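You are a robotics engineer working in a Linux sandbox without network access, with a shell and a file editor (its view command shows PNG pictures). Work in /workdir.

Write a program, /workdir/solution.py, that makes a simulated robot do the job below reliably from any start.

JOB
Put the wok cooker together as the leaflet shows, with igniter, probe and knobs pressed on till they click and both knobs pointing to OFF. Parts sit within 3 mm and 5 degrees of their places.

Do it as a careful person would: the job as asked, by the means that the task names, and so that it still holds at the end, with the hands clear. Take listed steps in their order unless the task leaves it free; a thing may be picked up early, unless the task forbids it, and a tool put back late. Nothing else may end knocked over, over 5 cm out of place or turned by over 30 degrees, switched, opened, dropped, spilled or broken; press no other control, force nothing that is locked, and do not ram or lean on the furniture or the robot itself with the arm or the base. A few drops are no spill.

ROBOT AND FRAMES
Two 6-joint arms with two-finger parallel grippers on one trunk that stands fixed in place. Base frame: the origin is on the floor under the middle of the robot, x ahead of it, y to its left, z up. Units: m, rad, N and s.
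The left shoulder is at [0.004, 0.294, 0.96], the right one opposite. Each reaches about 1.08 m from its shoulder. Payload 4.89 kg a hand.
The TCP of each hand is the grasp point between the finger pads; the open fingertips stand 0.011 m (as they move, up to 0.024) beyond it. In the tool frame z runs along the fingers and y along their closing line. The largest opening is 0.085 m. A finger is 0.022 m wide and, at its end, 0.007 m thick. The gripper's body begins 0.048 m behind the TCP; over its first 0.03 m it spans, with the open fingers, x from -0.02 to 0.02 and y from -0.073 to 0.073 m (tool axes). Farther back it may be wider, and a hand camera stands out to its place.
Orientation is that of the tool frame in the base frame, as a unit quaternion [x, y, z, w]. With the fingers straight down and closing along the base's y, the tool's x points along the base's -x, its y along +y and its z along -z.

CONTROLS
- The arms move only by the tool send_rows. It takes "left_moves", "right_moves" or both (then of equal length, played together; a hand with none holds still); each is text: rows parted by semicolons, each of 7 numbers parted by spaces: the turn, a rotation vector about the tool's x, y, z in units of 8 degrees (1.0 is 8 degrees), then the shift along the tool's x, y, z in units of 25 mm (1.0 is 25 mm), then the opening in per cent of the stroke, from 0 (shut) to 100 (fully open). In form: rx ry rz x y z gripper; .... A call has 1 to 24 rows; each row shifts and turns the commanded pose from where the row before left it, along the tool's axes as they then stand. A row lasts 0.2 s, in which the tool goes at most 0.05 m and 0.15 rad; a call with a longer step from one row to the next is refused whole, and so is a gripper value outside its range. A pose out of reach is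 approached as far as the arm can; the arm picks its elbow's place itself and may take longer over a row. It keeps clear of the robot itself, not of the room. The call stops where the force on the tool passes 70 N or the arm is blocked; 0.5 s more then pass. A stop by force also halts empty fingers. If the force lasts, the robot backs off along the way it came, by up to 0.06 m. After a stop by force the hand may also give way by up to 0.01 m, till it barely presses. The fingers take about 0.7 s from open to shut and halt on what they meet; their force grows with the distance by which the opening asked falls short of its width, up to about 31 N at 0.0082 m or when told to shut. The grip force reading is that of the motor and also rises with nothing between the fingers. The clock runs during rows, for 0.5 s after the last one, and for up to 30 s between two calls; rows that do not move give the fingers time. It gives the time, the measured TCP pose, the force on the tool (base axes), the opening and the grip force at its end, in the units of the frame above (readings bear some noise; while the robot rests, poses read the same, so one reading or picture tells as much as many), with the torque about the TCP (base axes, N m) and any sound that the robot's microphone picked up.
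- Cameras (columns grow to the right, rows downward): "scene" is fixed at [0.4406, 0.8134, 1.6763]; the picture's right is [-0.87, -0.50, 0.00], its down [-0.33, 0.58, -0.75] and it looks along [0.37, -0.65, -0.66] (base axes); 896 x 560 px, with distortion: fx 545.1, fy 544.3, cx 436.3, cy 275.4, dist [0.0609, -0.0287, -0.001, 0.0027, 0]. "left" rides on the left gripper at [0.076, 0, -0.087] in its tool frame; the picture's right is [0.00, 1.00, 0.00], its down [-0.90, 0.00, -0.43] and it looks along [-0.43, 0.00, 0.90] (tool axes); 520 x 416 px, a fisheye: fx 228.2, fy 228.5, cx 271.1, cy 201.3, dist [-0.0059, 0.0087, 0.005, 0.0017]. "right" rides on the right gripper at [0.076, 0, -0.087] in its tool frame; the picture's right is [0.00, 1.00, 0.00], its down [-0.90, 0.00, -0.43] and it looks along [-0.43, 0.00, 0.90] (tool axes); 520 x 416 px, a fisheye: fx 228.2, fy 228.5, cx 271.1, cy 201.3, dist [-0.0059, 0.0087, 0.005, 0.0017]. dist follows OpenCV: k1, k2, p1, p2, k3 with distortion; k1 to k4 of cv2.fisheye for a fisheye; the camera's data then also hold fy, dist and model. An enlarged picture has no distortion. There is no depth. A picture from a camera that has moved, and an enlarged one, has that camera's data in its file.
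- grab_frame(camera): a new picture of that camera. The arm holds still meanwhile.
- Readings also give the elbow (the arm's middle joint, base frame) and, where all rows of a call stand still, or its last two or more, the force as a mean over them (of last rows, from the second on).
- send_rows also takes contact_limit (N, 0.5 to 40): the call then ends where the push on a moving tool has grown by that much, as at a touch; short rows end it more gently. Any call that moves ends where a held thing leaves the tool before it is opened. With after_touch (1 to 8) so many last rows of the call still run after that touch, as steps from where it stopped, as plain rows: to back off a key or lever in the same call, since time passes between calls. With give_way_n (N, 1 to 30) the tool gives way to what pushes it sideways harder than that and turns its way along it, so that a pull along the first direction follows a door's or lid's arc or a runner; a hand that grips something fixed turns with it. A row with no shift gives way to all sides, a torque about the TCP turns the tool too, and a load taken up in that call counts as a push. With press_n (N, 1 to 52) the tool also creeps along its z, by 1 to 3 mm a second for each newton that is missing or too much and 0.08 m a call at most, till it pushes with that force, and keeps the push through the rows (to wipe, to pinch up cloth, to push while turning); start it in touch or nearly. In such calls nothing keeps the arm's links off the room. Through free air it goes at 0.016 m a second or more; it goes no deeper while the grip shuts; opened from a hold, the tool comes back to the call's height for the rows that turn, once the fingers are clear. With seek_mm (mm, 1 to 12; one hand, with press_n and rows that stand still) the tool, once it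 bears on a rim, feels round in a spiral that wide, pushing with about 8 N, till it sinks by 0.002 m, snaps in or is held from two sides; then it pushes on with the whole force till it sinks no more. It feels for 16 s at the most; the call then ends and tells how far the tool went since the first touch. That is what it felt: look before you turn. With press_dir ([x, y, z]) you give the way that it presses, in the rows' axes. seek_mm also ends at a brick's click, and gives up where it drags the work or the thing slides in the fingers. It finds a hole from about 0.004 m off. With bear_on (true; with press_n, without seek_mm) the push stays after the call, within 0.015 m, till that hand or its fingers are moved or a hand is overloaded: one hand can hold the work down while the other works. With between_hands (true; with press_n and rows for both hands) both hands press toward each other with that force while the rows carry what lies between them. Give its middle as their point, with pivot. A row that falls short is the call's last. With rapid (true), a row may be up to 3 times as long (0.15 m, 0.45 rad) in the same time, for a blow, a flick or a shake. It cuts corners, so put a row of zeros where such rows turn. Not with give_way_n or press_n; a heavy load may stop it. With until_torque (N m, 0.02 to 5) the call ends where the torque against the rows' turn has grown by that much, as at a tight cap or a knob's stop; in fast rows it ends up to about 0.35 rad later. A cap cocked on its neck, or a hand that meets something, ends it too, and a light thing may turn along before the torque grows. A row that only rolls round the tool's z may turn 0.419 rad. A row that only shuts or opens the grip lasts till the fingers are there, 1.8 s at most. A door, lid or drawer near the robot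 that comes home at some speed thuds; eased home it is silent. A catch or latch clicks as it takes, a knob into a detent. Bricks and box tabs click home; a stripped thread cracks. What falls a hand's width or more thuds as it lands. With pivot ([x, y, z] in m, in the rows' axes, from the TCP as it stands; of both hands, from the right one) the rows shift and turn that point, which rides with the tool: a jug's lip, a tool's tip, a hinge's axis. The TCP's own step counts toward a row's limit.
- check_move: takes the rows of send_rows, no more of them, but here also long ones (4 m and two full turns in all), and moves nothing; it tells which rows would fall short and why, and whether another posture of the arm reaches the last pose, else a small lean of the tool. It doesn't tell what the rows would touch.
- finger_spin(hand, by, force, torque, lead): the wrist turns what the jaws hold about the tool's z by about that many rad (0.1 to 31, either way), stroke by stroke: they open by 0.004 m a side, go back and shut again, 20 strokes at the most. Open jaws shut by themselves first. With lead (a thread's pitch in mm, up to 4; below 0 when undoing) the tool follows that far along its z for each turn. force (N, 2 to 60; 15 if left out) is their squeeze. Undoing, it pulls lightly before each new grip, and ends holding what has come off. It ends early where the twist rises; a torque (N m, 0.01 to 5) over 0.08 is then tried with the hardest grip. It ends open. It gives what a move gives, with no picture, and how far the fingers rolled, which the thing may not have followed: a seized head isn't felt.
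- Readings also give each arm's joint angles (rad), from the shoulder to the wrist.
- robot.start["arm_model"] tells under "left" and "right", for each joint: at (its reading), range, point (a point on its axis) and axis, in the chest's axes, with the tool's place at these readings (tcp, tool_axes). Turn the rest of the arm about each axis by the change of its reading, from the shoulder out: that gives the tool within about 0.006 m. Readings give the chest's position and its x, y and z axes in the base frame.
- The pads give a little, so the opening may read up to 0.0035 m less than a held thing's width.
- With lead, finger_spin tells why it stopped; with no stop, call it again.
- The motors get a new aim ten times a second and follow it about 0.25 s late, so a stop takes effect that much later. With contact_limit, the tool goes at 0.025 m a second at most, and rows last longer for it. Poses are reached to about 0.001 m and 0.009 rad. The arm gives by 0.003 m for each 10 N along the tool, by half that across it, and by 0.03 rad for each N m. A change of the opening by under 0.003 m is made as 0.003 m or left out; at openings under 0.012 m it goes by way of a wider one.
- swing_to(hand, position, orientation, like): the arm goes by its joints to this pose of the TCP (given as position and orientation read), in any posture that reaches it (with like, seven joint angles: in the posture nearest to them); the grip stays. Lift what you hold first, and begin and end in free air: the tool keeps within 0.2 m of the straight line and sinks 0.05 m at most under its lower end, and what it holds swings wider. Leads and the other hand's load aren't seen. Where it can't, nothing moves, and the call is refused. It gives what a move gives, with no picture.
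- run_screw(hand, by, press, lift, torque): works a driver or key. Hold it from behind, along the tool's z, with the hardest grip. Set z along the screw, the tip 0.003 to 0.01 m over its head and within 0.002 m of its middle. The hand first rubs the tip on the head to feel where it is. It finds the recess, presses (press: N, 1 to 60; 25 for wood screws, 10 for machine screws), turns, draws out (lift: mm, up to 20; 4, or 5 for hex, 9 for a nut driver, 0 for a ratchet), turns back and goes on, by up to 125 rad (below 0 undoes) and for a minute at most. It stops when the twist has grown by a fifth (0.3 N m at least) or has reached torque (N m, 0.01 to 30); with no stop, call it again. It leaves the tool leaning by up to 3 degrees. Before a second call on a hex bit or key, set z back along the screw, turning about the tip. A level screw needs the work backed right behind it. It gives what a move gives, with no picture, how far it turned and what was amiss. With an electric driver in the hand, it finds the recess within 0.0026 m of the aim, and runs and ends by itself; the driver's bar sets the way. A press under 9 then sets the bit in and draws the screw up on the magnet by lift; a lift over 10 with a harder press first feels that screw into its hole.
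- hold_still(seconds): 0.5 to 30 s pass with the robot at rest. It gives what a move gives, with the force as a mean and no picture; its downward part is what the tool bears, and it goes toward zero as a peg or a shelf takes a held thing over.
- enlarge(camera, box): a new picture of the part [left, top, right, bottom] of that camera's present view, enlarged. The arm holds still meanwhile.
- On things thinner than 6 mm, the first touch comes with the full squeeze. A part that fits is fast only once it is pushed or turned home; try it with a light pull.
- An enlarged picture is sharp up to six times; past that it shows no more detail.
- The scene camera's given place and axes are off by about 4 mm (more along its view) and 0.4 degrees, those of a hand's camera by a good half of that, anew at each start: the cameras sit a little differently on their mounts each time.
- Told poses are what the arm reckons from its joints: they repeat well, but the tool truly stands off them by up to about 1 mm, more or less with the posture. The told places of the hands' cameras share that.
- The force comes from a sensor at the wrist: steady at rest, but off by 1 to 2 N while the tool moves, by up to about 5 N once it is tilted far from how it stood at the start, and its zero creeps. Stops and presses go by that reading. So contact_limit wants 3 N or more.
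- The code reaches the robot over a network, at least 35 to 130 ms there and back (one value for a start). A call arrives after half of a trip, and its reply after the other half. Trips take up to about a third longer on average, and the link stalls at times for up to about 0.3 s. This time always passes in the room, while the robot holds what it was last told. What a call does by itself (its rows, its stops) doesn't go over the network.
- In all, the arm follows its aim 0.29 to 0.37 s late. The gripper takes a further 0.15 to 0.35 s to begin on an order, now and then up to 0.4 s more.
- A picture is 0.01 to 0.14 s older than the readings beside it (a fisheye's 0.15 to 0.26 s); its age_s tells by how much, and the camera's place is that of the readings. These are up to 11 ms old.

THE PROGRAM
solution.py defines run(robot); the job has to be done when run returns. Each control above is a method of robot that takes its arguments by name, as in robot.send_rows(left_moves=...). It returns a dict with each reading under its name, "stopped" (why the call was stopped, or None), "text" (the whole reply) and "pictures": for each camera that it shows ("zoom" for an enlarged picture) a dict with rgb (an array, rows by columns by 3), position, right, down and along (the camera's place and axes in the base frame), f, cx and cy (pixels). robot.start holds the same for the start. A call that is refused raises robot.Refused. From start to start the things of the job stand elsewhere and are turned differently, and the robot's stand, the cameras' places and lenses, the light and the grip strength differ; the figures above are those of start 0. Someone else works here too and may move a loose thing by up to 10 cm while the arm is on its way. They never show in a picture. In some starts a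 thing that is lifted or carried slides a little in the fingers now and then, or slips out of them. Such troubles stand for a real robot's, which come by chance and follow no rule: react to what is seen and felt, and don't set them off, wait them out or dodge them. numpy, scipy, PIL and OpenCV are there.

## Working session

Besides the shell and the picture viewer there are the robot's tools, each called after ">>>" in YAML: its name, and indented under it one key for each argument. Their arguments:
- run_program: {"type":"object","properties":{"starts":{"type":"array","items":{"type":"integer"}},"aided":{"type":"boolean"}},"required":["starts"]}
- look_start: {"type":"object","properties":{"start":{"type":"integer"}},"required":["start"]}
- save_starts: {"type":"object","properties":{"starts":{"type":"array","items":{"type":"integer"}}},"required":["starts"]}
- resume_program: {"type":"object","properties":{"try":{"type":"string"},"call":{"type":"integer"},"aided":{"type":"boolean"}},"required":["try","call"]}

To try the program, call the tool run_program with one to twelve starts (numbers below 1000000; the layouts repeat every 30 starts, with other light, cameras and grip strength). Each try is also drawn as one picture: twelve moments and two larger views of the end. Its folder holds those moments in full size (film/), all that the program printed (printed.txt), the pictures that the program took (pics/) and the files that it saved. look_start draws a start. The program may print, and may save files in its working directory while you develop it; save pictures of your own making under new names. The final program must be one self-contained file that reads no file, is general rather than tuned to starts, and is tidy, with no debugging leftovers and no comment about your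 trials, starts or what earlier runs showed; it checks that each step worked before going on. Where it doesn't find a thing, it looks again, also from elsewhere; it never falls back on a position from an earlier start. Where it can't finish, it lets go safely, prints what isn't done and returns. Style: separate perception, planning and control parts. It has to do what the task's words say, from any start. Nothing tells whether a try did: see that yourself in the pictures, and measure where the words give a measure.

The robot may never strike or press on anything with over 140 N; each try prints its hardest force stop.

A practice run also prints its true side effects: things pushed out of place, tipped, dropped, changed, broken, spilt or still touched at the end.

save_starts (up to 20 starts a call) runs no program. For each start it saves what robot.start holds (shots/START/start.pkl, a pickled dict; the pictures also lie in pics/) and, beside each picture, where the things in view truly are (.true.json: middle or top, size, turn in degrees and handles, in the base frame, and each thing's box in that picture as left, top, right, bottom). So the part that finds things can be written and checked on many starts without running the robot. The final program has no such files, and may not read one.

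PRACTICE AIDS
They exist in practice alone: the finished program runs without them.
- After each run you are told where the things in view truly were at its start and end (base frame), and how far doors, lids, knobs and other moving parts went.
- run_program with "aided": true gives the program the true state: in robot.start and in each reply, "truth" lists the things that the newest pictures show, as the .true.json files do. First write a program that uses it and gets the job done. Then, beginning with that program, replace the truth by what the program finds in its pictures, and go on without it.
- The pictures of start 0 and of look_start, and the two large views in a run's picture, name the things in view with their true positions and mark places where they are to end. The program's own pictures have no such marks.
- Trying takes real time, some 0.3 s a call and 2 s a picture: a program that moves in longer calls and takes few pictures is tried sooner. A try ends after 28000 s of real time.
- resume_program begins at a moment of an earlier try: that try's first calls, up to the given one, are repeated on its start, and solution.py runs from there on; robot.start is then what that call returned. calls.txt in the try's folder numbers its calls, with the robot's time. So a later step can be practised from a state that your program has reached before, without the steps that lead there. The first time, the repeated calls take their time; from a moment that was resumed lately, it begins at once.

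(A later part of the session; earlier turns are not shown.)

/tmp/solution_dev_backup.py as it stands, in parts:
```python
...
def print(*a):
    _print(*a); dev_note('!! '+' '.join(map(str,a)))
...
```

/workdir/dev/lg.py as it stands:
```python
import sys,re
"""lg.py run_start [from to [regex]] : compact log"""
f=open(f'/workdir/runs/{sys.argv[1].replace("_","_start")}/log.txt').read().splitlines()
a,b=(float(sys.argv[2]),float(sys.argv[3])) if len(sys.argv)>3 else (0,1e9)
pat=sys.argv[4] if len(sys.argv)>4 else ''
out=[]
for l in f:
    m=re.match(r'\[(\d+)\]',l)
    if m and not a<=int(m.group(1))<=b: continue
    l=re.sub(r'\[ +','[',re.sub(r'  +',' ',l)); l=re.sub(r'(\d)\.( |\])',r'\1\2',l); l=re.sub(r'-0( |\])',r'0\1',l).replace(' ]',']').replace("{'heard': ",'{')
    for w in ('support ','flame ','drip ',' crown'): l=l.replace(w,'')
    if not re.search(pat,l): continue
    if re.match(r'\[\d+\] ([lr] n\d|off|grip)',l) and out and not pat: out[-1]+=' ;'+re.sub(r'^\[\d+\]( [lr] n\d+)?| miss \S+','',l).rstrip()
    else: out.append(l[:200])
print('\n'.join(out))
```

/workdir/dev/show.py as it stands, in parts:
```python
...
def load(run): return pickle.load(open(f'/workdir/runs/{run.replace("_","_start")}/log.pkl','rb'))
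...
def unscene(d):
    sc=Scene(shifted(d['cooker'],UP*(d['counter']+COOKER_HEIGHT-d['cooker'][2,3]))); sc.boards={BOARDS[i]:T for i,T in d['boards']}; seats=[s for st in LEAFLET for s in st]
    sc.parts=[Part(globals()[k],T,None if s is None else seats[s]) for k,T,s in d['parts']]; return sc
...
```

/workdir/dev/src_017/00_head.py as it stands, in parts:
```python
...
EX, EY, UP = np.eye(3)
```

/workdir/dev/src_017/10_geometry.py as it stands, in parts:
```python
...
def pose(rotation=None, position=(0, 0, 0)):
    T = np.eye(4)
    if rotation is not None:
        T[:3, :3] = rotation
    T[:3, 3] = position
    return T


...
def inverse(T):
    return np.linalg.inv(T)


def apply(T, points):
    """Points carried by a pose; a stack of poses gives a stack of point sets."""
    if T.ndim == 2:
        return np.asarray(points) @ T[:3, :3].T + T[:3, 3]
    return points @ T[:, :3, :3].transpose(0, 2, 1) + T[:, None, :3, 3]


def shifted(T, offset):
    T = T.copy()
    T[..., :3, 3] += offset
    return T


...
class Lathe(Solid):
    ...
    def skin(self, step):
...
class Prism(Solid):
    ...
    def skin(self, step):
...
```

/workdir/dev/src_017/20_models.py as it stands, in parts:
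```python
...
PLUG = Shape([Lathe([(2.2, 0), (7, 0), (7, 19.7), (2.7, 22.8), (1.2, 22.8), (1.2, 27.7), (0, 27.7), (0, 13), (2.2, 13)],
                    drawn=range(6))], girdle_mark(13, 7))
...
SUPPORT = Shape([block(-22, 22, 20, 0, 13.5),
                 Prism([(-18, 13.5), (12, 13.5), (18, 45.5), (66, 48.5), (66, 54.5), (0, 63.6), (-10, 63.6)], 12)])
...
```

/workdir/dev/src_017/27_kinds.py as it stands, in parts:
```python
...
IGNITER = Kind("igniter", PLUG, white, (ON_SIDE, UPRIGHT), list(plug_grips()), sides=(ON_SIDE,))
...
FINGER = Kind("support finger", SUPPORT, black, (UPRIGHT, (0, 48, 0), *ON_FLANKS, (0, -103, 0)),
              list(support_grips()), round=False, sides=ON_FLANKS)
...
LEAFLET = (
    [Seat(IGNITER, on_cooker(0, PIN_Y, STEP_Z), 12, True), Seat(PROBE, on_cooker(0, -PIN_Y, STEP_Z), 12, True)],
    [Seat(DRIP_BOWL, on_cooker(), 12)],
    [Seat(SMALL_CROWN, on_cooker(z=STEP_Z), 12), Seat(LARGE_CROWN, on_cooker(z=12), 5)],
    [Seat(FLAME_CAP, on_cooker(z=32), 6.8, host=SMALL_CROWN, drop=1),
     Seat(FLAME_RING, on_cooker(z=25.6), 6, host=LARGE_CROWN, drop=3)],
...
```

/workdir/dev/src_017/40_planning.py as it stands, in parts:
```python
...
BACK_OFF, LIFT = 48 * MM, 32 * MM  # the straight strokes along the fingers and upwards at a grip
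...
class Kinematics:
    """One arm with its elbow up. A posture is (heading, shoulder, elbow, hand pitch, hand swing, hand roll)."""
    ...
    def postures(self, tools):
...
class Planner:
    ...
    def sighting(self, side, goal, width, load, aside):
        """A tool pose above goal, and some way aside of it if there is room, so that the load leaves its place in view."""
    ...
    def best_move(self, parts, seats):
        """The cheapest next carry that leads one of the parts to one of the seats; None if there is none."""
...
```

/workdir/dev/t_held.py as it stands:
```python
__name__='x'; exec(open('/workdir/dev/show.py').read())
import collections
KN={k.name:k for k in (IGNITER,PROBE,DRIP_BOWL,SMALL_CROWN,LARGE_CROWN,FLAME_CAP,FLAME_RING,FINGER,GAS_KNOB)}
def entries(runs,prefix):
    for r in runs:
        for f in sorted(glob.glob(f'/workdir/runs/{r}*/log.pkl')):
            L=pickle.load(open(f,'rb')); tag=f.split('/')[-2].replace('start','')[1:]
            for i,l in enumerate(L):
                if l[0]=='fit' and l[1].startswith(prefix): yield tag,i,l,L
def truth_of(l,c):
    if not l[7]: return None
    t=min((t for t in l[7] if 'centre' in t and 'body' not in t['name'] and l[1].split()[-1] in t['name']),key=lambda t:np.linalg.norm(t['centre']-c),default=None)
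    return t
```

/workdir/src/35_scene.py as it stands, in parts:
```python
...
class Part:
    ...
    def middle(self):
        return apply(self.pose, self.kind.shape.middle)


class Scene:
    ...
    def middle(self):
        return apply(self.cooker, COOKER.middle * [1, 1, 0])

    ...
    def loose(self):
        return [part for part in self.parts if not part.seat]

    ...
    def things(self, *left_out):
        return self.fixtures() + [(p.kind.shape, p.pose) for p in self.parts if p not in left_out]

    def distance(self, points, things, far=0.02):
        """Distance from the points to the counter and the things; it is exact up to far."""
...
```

View /workdir/runs/021_start2173/film.png

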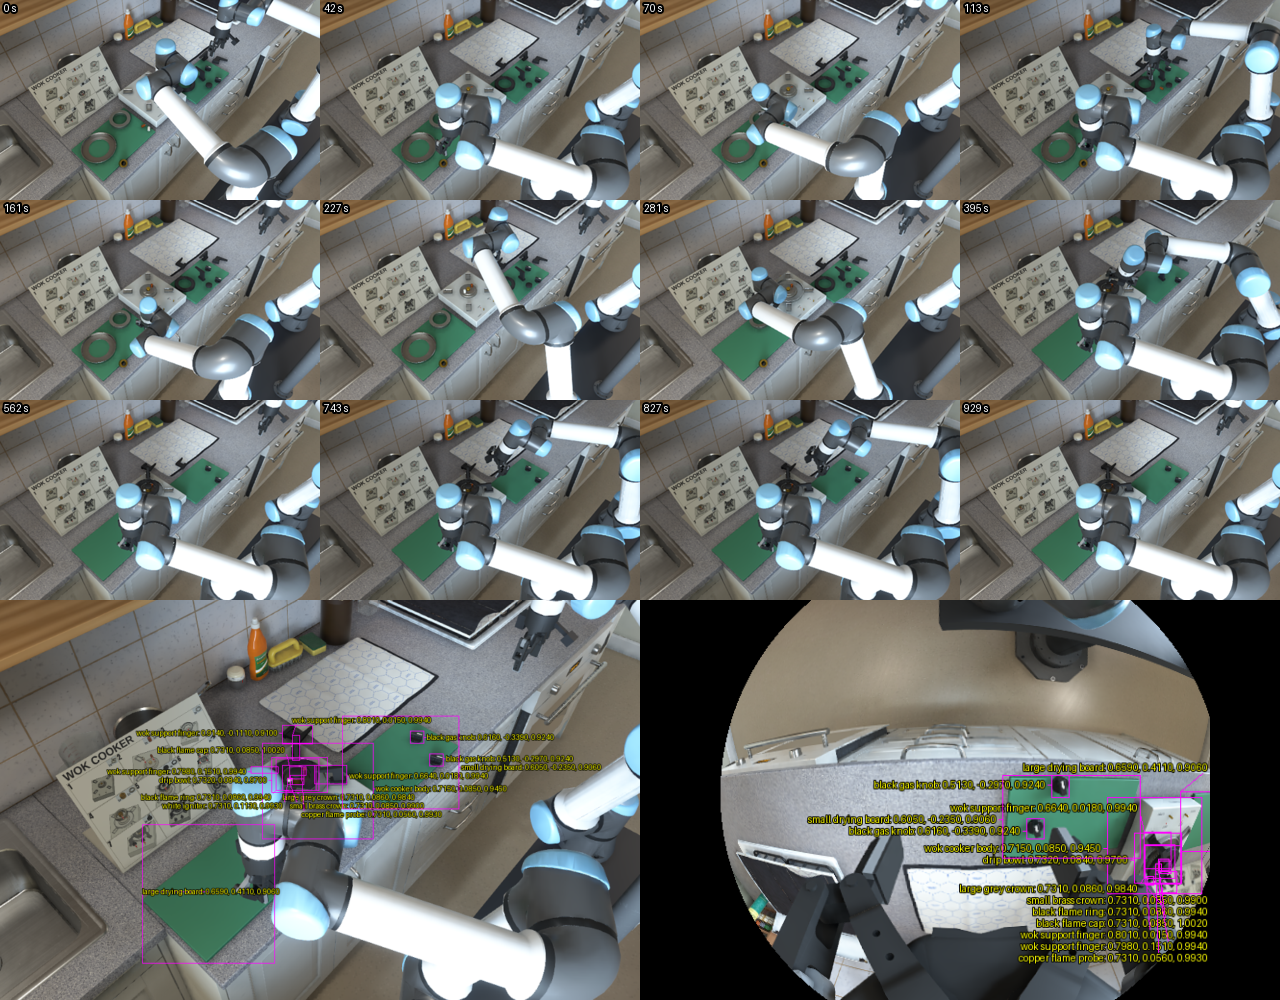

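View /tmp/m.png

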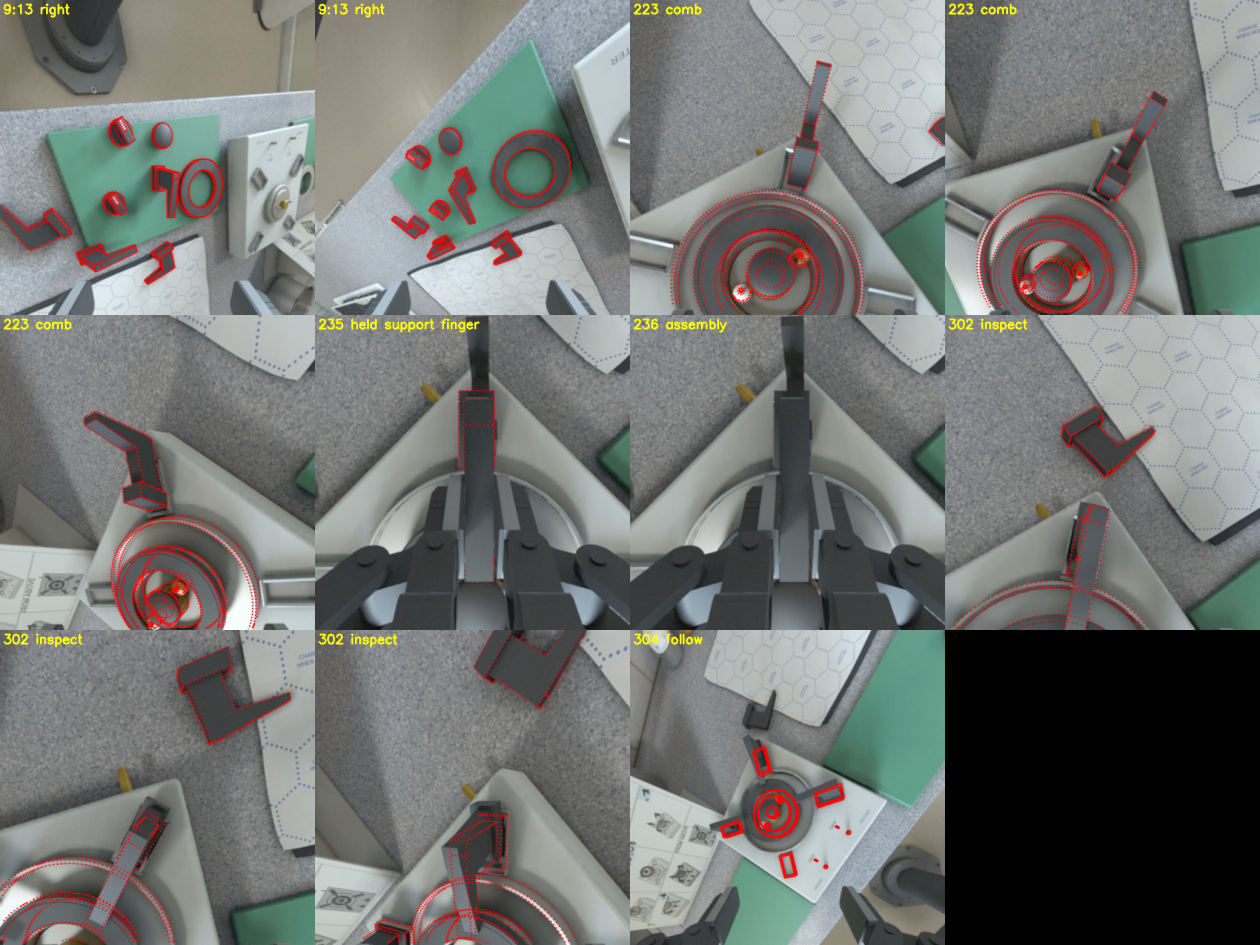

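```bash
cd /workdir; cat > /tmp/a.py <<'EOF'
exec(open('/workdir/dev/t_held.py').read())
import re
L=load('021_2173')
for i in range(208,243):
    l=L[i]
    if l[0]=='reply':
        d=dict(x.split(': ',1) for x in l[2].split('\n') if ': ' in x)
        print(i,l[1],*[d.get(k) for k in('right_position','right_orientation','right_force','right_joint angles','right_opening','heard')])
    elif l[0]=='fit' and l[7]: print(i,l[1],[(t['centre'],t['yaw'],t['tilt']) for t in l[7] if 'finger' in t['name']])
for i in (9,13,19,200,208,223,302):
    print(i,[p.middle.round(3).tolist() for p in unscene(L[i][3] if L[i][0]=='found' else L[i][6]).parts if p.kind is FINGER])
EOF
python3 /tmp/a.py | cut -c1-260
```

```text
209 417.5 [0.6115, -0.2477, 1.0168] [0.1, 0.989, 0.011, -0.11] [0.0, 0.2, -0.2] [0.045, 0.312, 0.0, 1.491, 1.588, 1.517, 0.243] 0.0852 None
210 pick support finger [([0.689, -0.383, 0.944], -91.0, 0), ([0.609, -0.465, 0.909], 18.0, 95), ([0.616, -0.249, 0.944], 168.0, 0), ([0.776, -0.275, 0.912], 102.0, 93)]
211 419.7 [0.6089, -0.2465, 1.0047] [0.1, 0.989, 0.011, -0.11] [-0.8, 0.0, 0.2] [0.047, 0.316, 0.0, 1.518, 1.618, 1.517, 0.243] 0.0256 None
212 422.5 [0.6019, -0.2454, 0.9694] [0.1, 0.989, 0.011, -0.11] [-0.5, 0.3, 0.6] [0.051, 0.326, 0.0, 1.597, 1.709, 1.515, 0.246] 0.0256 None
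213 423.9 [0.6018, -0.2454, 0.9695] [0.1, 0.989, 0.015, -0.108] [-0.4, 0.9, 0.8] [0.047, 0.323, 0.0, 1.604, 1.717, 1.511, 0.243] 0.012 None
214 425.4 [0.6013, -0.2454, 1.0019] [0.1, 0.989, 0.014, -0.107] [-0.8, 0.3, -2.8] [0.047, 0.297, 0.0, 1.552, 1.639, 1.511, 0.243] 0.012 None
215 431.1 [0.8104, 0.0046, 1.0595] [0.916, -0.381, 0.113, 0.045] [5.5, -7.7, 17.8] [0.422, 0.997, 0.0, 0.332, 1.419, 1.798, -1.941] 0.012 None
216 432.0 [0.8052, 0.0122, 1.0402] [0.921, -0.377, 0.088, 0.037] [-0.1, 1.1, 1.3] [0.421, 0.995, 0.0, 0.372, 1.436, 1.751, -1.951] 0.0 None
217 433.6 [0.8055, 0.012, 1.072] [0.921, -0.378, 0.088, 0.037] [-0.1, 0.9, 0.2] [0.419, 1.093, 0.0, 0.093, 1.255, 1.749, -1.951] 0.0 None
218 436.4 [0.6009, 0.1375, 1.1712] [0.842, -0.498, 0.204, -0.036] [0.5, 0.8, 0.8] [0.74, 0.618, 0.0, 0.782, 1.6, 1.941, -1.37] 0.0852 None
219 follow [([0.689, -0.383, 0.944], -91.0, 0), ([0.609, -0.465, 0.909], 18.0, 95), ([0.827, -0.018, 1.007], 136.0, 108), ([0.776, -0.275, 0.912], 102.0, 93)]
220 438.9 [0.6875, 0.1104, 1.1055] [0.907, -0.252, 0.305, 0.147] [0.6, 1.2, 1.4] [0.724, 0.824, 0.0, 0.663, 1.59, 2.253, -1.911] 0.0852 None
221 441.4 [0.7394, 0.0279, 1.1604] [0.987, -0.13, 0.098, 0.01] [-0.3, 0.8, 0.1] [0.454, 0.778, 0.0, 0.482, 1.412, 1.695, -2.435] 0.0852 None
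222 444.2 [0.701, -0.0092, 1.1421] [0.835, -0.488, 0.142, -0.209] [0.1, 1.0, 0.7] [0.384, 0.372, 0.0, 1.332, 2.211, 1.539, -1.693] 0.0852 None
224 455.4 [0.7514, 0.0489, 1.0701] [0.915, -0.253, 0.263, 0.173] [0.3, 1.1, 1.7] [0.607, 0.883, 0.0, 0.621, 1.587, 2.206, -2.021] 0.0852 None
225 457.9 [0.7646, -0.0011, 1.1063] [0.986, -0.131, 0.099, 0.006] [-0.2, 1.2, 0.2] [0.405, 0.738, 0.0, 0.696, 1.599, 1.682, -2.482] 0.0852 None
226 460.6 [0.7542, -0.0154, 1.0999] [0.895, -0.375, 0.129, -0.205] [0.3, 1.3, 0.6] [0.319, 0.494, 0.0, 1.244, 2.211, 1.435, -1.995] 0.0852 None
228 470.9 [0.6898, -0.3441, 1.0244] [-0.688, 0.693, -0.152, -0.152] [0.6, 0.9, 0.4] [0.068, 0.394, 0.0, 1.447, 1.808, 2.002, -1.489] 0.0852 None
229 pick support finger [([0.689, -0.383, 0.944], -91.0, 0), ([0.609, -0.465, 0.909], 18.0, 95), ([0.827, -0.018, 1.007], 136.0, 108), ([0.776, -0.275, 0.912], 102.0, 93)]
230 473.2 [0.6894, -0.3503, 1.0122] [-0.686, 0.695, -0.15, -0.156] [0.3, 0.9, 1.0] [0.059, 0.403, 0.0, 1.466, 1.831, 2.005, -1.489] 0.026 None
231 476.2 [0.6896, -0.3654, 0.9811] [-0.686, 0.695, -0.15, -0.156] [0.1, 0.8, 0.9] [0.037, 0.419, 0.0, 1.529, 1.92, 2.007, -1.515] 0.026 None
232 477.6 [0.6896, -0.3654, 0.9811] [-0.686, 0.695, -0.15, -0.156] [0.2, 1.1, 0.9] [0.037, 0.419, 0.0, 1.529, 1.92, 2.007, -1.515] 0.012 None
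233 479.1 [0.6894, -0.3655, 1.0129] [-0.686, 0.695, -0.15, -0.155] [0.0, 0.7, -2.3] [0.035, 0.394, 0.0, 1.48, 1.847, 2.004, -1.515] 0.012 None
234 482.9 [0.7845, 0.0321, 1.0856] [0.901, -0.373, 0.203, 0.085] [-1.2, 1.8, 7.5] [0.518, 0.942, 0.0, 0.419, 1.484, 1.997, -1.866] 0.012 None
235 held support finger [([0.797, 0.019, 1.048], -45.0, 0), ([0.609, -0.465, 0.909], 18.0, 95), ([0.828, -0.016, 1.008], 146.0, 106), ([0.776, -0.275, 0.912], 102.0, 93)]
236 assembly [([0.797, 0.019, 1.048], -45.0, 0), ([0.609, -0.465, 0.909], 18.0, 95), ([0.828, -0.016, 1.008], 146.0, 106), ([0.776, -0.275, 0.912], 102.0, 93)]
237 485.5 [0.7846, 0.0294, 1.0454] [0.903, -0.373, 0.197, 0.082] [0.3, 1.0, -1.3] [0.511, 0.908, 0.0, 0.583, 1.613, 1.984, -1.871] 0.012 None
238 489.0 [0.785, 0.0297, 1.0303] [0.903, -0.373, 0.198, 0.082] [0.8, 1.3, -0.4] [0.511, 0.906, 0.0, 0.627, 1.655, 1.984, -1.873] 0.012 None
239 490.4 [0.7844, 0.0291, 1.0305] [0.901, -0.377, 0.197, 0.082] [0.5, 0.9, 1.2] [0.511, 0.904, 0.0, 0.627, 1.651, 1.986, -1.862] 0.0184 None
240 491.9 [0.7708, 0.0437, 1.0738] [0.901, -0.377, 0.197, 0.083] [0.2, 1.0, 0.4] [0.536, 0.918, 0.0, 0.485, 1.513, 1.988, -1.838] 0.0187 None
241 500.7 [0.6707, -0.4194, 1.0241] [0.258, 0.928, 0.181, -0.199] [-1.3, 0.8, -0.1] [-0.351, 0.476, 0.0, 1.257, 1.288, 1.248, 0.12] 0.0852 None
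242 503.5 [0.6385, -0.5045, 0.9613] [0.606, 0.698, 0.241, -0.295] [-1.7, 0.6, 0.1] [-0.6, 0.483, 0.0, 1.47, 1.349, 1.038, 0.661] 0.0852 None
9 [[0.611, -0.466, 0.908], [0.776, -0.274, 0.91], [0.617, -0.249, 0.944], [0.69, -0.383, 0.943]]
13 [[0.611, -0.466, 0.908], [0.776, -0.274, 0.91], [0.617, -0.249, 0.944], [0.69, -0.383, 0.943]]
19 [[0.611, -0.466, 0.908], [0.776, -0.274, 0.91], [0.617, -0.249, 0.944], [0.69, -0.383, 0.943]]
200 [[0.611, -0.466, 0.908], [0.776, -0.274, 0.91], [0.617, -0.249, 0.944], [0.69, -0.383, 0.943]]
208 [[0.617, -0.249, 0.944], [0.69, -0.383, 0.943], [0.61, -0.466, 0.907], [0.776, -0.275, 0.911]]
223 [[0.69, -0.383, 0.943], [0.61, -0.466, 0.907], [0.776, -0.275, 0.911], [0.827, -0.017, 1.007]]
302 [[0.796, 0.018, 0.992], [0.798, 0.152, 0.992], [0.662, 0.02, 0.992], [0.914, -0.111, 0.909]]
```

```bash
cd /workdir; python3 dev/lg.py 021_2074 112 160 '.' | cut -c1-200;  python3 dev/lg.py 021_2074 277 312 '.' | cut -c1-200; cat > /tmp/a.py <<'EOF'
exec(open('/workdir/dev/t_held.py').read())
L=load('021_2173'); sc=unscene(L[210][6])
kin={s:Kinematics(s,[0,0,.96]) for s in('left','right')}; P=Planner(sc,kin)
parts=[p for p in sc.loose() if p.kind is FINGER]; seats=sorted(LEAFLET[4],key=lambda s:-(sc.cooker@s.place)[0,3])
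m=P.best_move(parts,seats[:1]) ; print(m.side,m.cost,m.part.middle)
held=inverse(m.grip.tool); load_=(m.part,held)
goal=P.sighting(m.side,m.target@m.grip.tool,.012,load_,.028); print('goal',goal[:3,3],(m.target@m.grip.tool)[:3,3])
path=P.path(m.side,shifted(m.source@m.grip.tool,LIFT*UP),goal,.012,load_)
for T in path[-32::2]:
    sk=apply(T@held,SUPPORT.skin(.003)); print(T[:3,3].round(3),'room %.0f'%(1000*sc.distance(sk,sc.things(m.part),.05).min()),kin[m.side].postures(T).round(2))
L=load('021_2074')
for i in (46,73,117):
    sc=unscene(L[i][3] if L[i][0]=='found' else L[i][6]); p=[p for p in sc.parts if p.kind is IGNITER][0]
    print(i,'counter %.4f'%sc.counter,'floor %.4f'%apply(p.pose,PLUG.skin(.003))[:,2].min(),p.pose[:3,2].round(2))
EOF
python3 /tmp/a.py
```

```text
[112] #46 inspect: igniter 1.49 [0.64 0.171 0.908] t90
[112] !! Trouble: no way was found to bring a part to its place.
[115] #48 follow: c0.45 s0.50 n573 mv[0.6 -0.5 0] tn[0 0 0] | [0.7 0.5 0.4] t0
[115] == nudge igniter left [0.64 0.171 0.908] [-90 6 0] cost 0.2
[124] #50 pick igniter: c0.66 s0.52 n146 mv[0 0.1 -0.3] tn[0 -0.3 -0.2] | [-0.1 -0.6 -1.2] t88
[130] l n11 5 miss 0.9 F[-2 1 -2] w84.8 
[130] touch off [0.5 0.1 0.5]
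[136] l n24 12 miss 1.2 F[-1 1 -1] w84.8 
[139] l n16 12 miss 2.9 F[0 2 1] w84.8 
[143] expected [0.55 0.177 0.908]
[150] #61 inspect: 
[159] #65 comb: igniter 1.39 [0.627 0.168 0.907] t90
[277] #117 follow: c0.42 s0.49 n574 mv[0.4 -0.3 0] tn[0 0 0] | [0.9 0.2 0.4] t0
[277] == nudge igniter left [0.627 0.168 0.909] [-75 -3 0] cost 0.1
[285] #119 pick igniter: c0.79 s0.65 n146 mv[-0.2 0 0] tn[0 0 0.1] | [0.5 -0.2 -1.8] t90
[290] l n10 5 miss 0.7 F[-2 2 -1] w84.8 
[290] touch off [0.5 -0.5 0.3]
[296] l n24 12 miss 1.7 F[0 1 0] w84.8 
[298] l n10 12 miss 1.3 F[-1 1 -2] w84.8 
[302] expected [0.551 0.165 0.909]
[309] #130 inspect: igniter 1.44 [0.586 0.16 0.908] t90
[309] == igniter >> left cost 3.9 tilt 15/15 gap 3 grip 5
right 0.31852053898018057 [ 0.61653426 -0.24860958  0.94352033]
goal [ 0.78826529 -0.01198357  1.05040714] [0.80801917 0.00786043 1.01840714]
[ 0.708 -0.128  1.102] room 143 [ 0.27  0.54  0.97  0.03 -0.1  -1.1 ]
[ 0.714 -0.12   1.104] room 145 [ 0.28  0.56  0.94  0.02 -0.11 -1.17]
[ 0.719 -0.112  1.106] room 147 [ 0.29  0.58  0.91  0.01 -0.12 -1.25]
[ 0.724 -0.103  1.108] room 149 [ 0.31  0.6   0.88  0.   -0.13 -1.32]
[ 0.729 -0.094  1.11 ] room 151 [ 0.32  0.62  0.85 -0.01 -0.14 -1.4 ]
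[ 0.733 -0.085  1.111] room 153 [ 0.33  0.63  0.82 -0.02 -0.15 -1.47]
[ 0.738 -0.077  1.113] room 154 [ 0.34  0.65  0.78 -0.03 -0.15 -1.55]
[ 0.742 -0.067  1.114] room 156 [ 0.35  0.67  0.75 -0.04 -0.16 -1.62]
[ 0.745 -0.058  1.116] room 158 [ 0.37  0.69  0.72 -0.05 -0.17 -1.7 ]
[ 0.749 -0.049  1.117] room 160 [ 0.38  0.71  0.69 -0.06 -0.18 -1.77]
[ 0.752 -0.04   1.118] room 161 [ 0.39  0.73  0.66 -0.07 -0.19 -1.85]
[ 0.755 -0.031  1.119] room 163 [ 0.4   0.75  0.62 -0.08 -0.2  -1.92]
[ 0.756 -0.026  1.12 ] room 163 [ 0.41  0.76  0.61 -0.08 -0.2  -1.96]
[ 0.766 -0.022  1.1  ] room 52 [ 0.41  0.79  0.61 -0.08 -0.2  -1.96]
[ 0.775 -0.018  1.081] room 39 [ 0.41  0.82  0.61 -0.08 -0.2  -1.96]
[ 0.784 -0.014  1.061] room 27 [ 0.41  0.84  0.61 -0.08 -0.2  -1.96]
46 counter 0.8996 floor 0.9015 [ 1.   -0.07  0.  ]
73 counter 0.8996 floor 0.9021 [0.99 0.11 0.  ]
117 counter 0.8996 floor 0.9016 [0.99 0.11 0.02]
```

```bash
cd /workdir; ls; wc -l src/*.py; ls dev
```

```text
dev
pics
runs
shots
solution.py
src
start0
    20 src/00_head.py
   333 src/10_geometry.py
   106 src/20_models.py
    46 src/25_colours.py
   131 src/27_kinds.py
   234 src/30_edges.py
   392 src/35_scene.py
   128 src/37_tracking.py
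   422 src/40_planning.py
   166 src/50_control.py
   424 src/60_job.py
  2402 total
base0.py
build.py
d2.sh
dims.py
env.py
fit_body.py
fit_body2.py
he_world.pkl
hooks.py
inject.py
joint.py
lg.py
mk_scenes.py
mock.py
mont.py
presses.py
scenes
show.py
src_017
stats.py
survey_script.py
t_ck.py
t_ck2.py
t_ckstat.py
t_detect.py
t_diag.py
t_dir.py
t_follow.py
t_held.py
t_held2.py
t_held3.py
t_held4.py
t_heldstat.py
t_ign.py
t_insp.py
t_knob.py
t_pin.py
t_plan.py
t_plan2.py
t_press.py
t_refind.py
t_slide.py
t_sock.py
t_sock2.py
t_sup.py
t_survey.py
t_touch.py
top.py
truth.py
```

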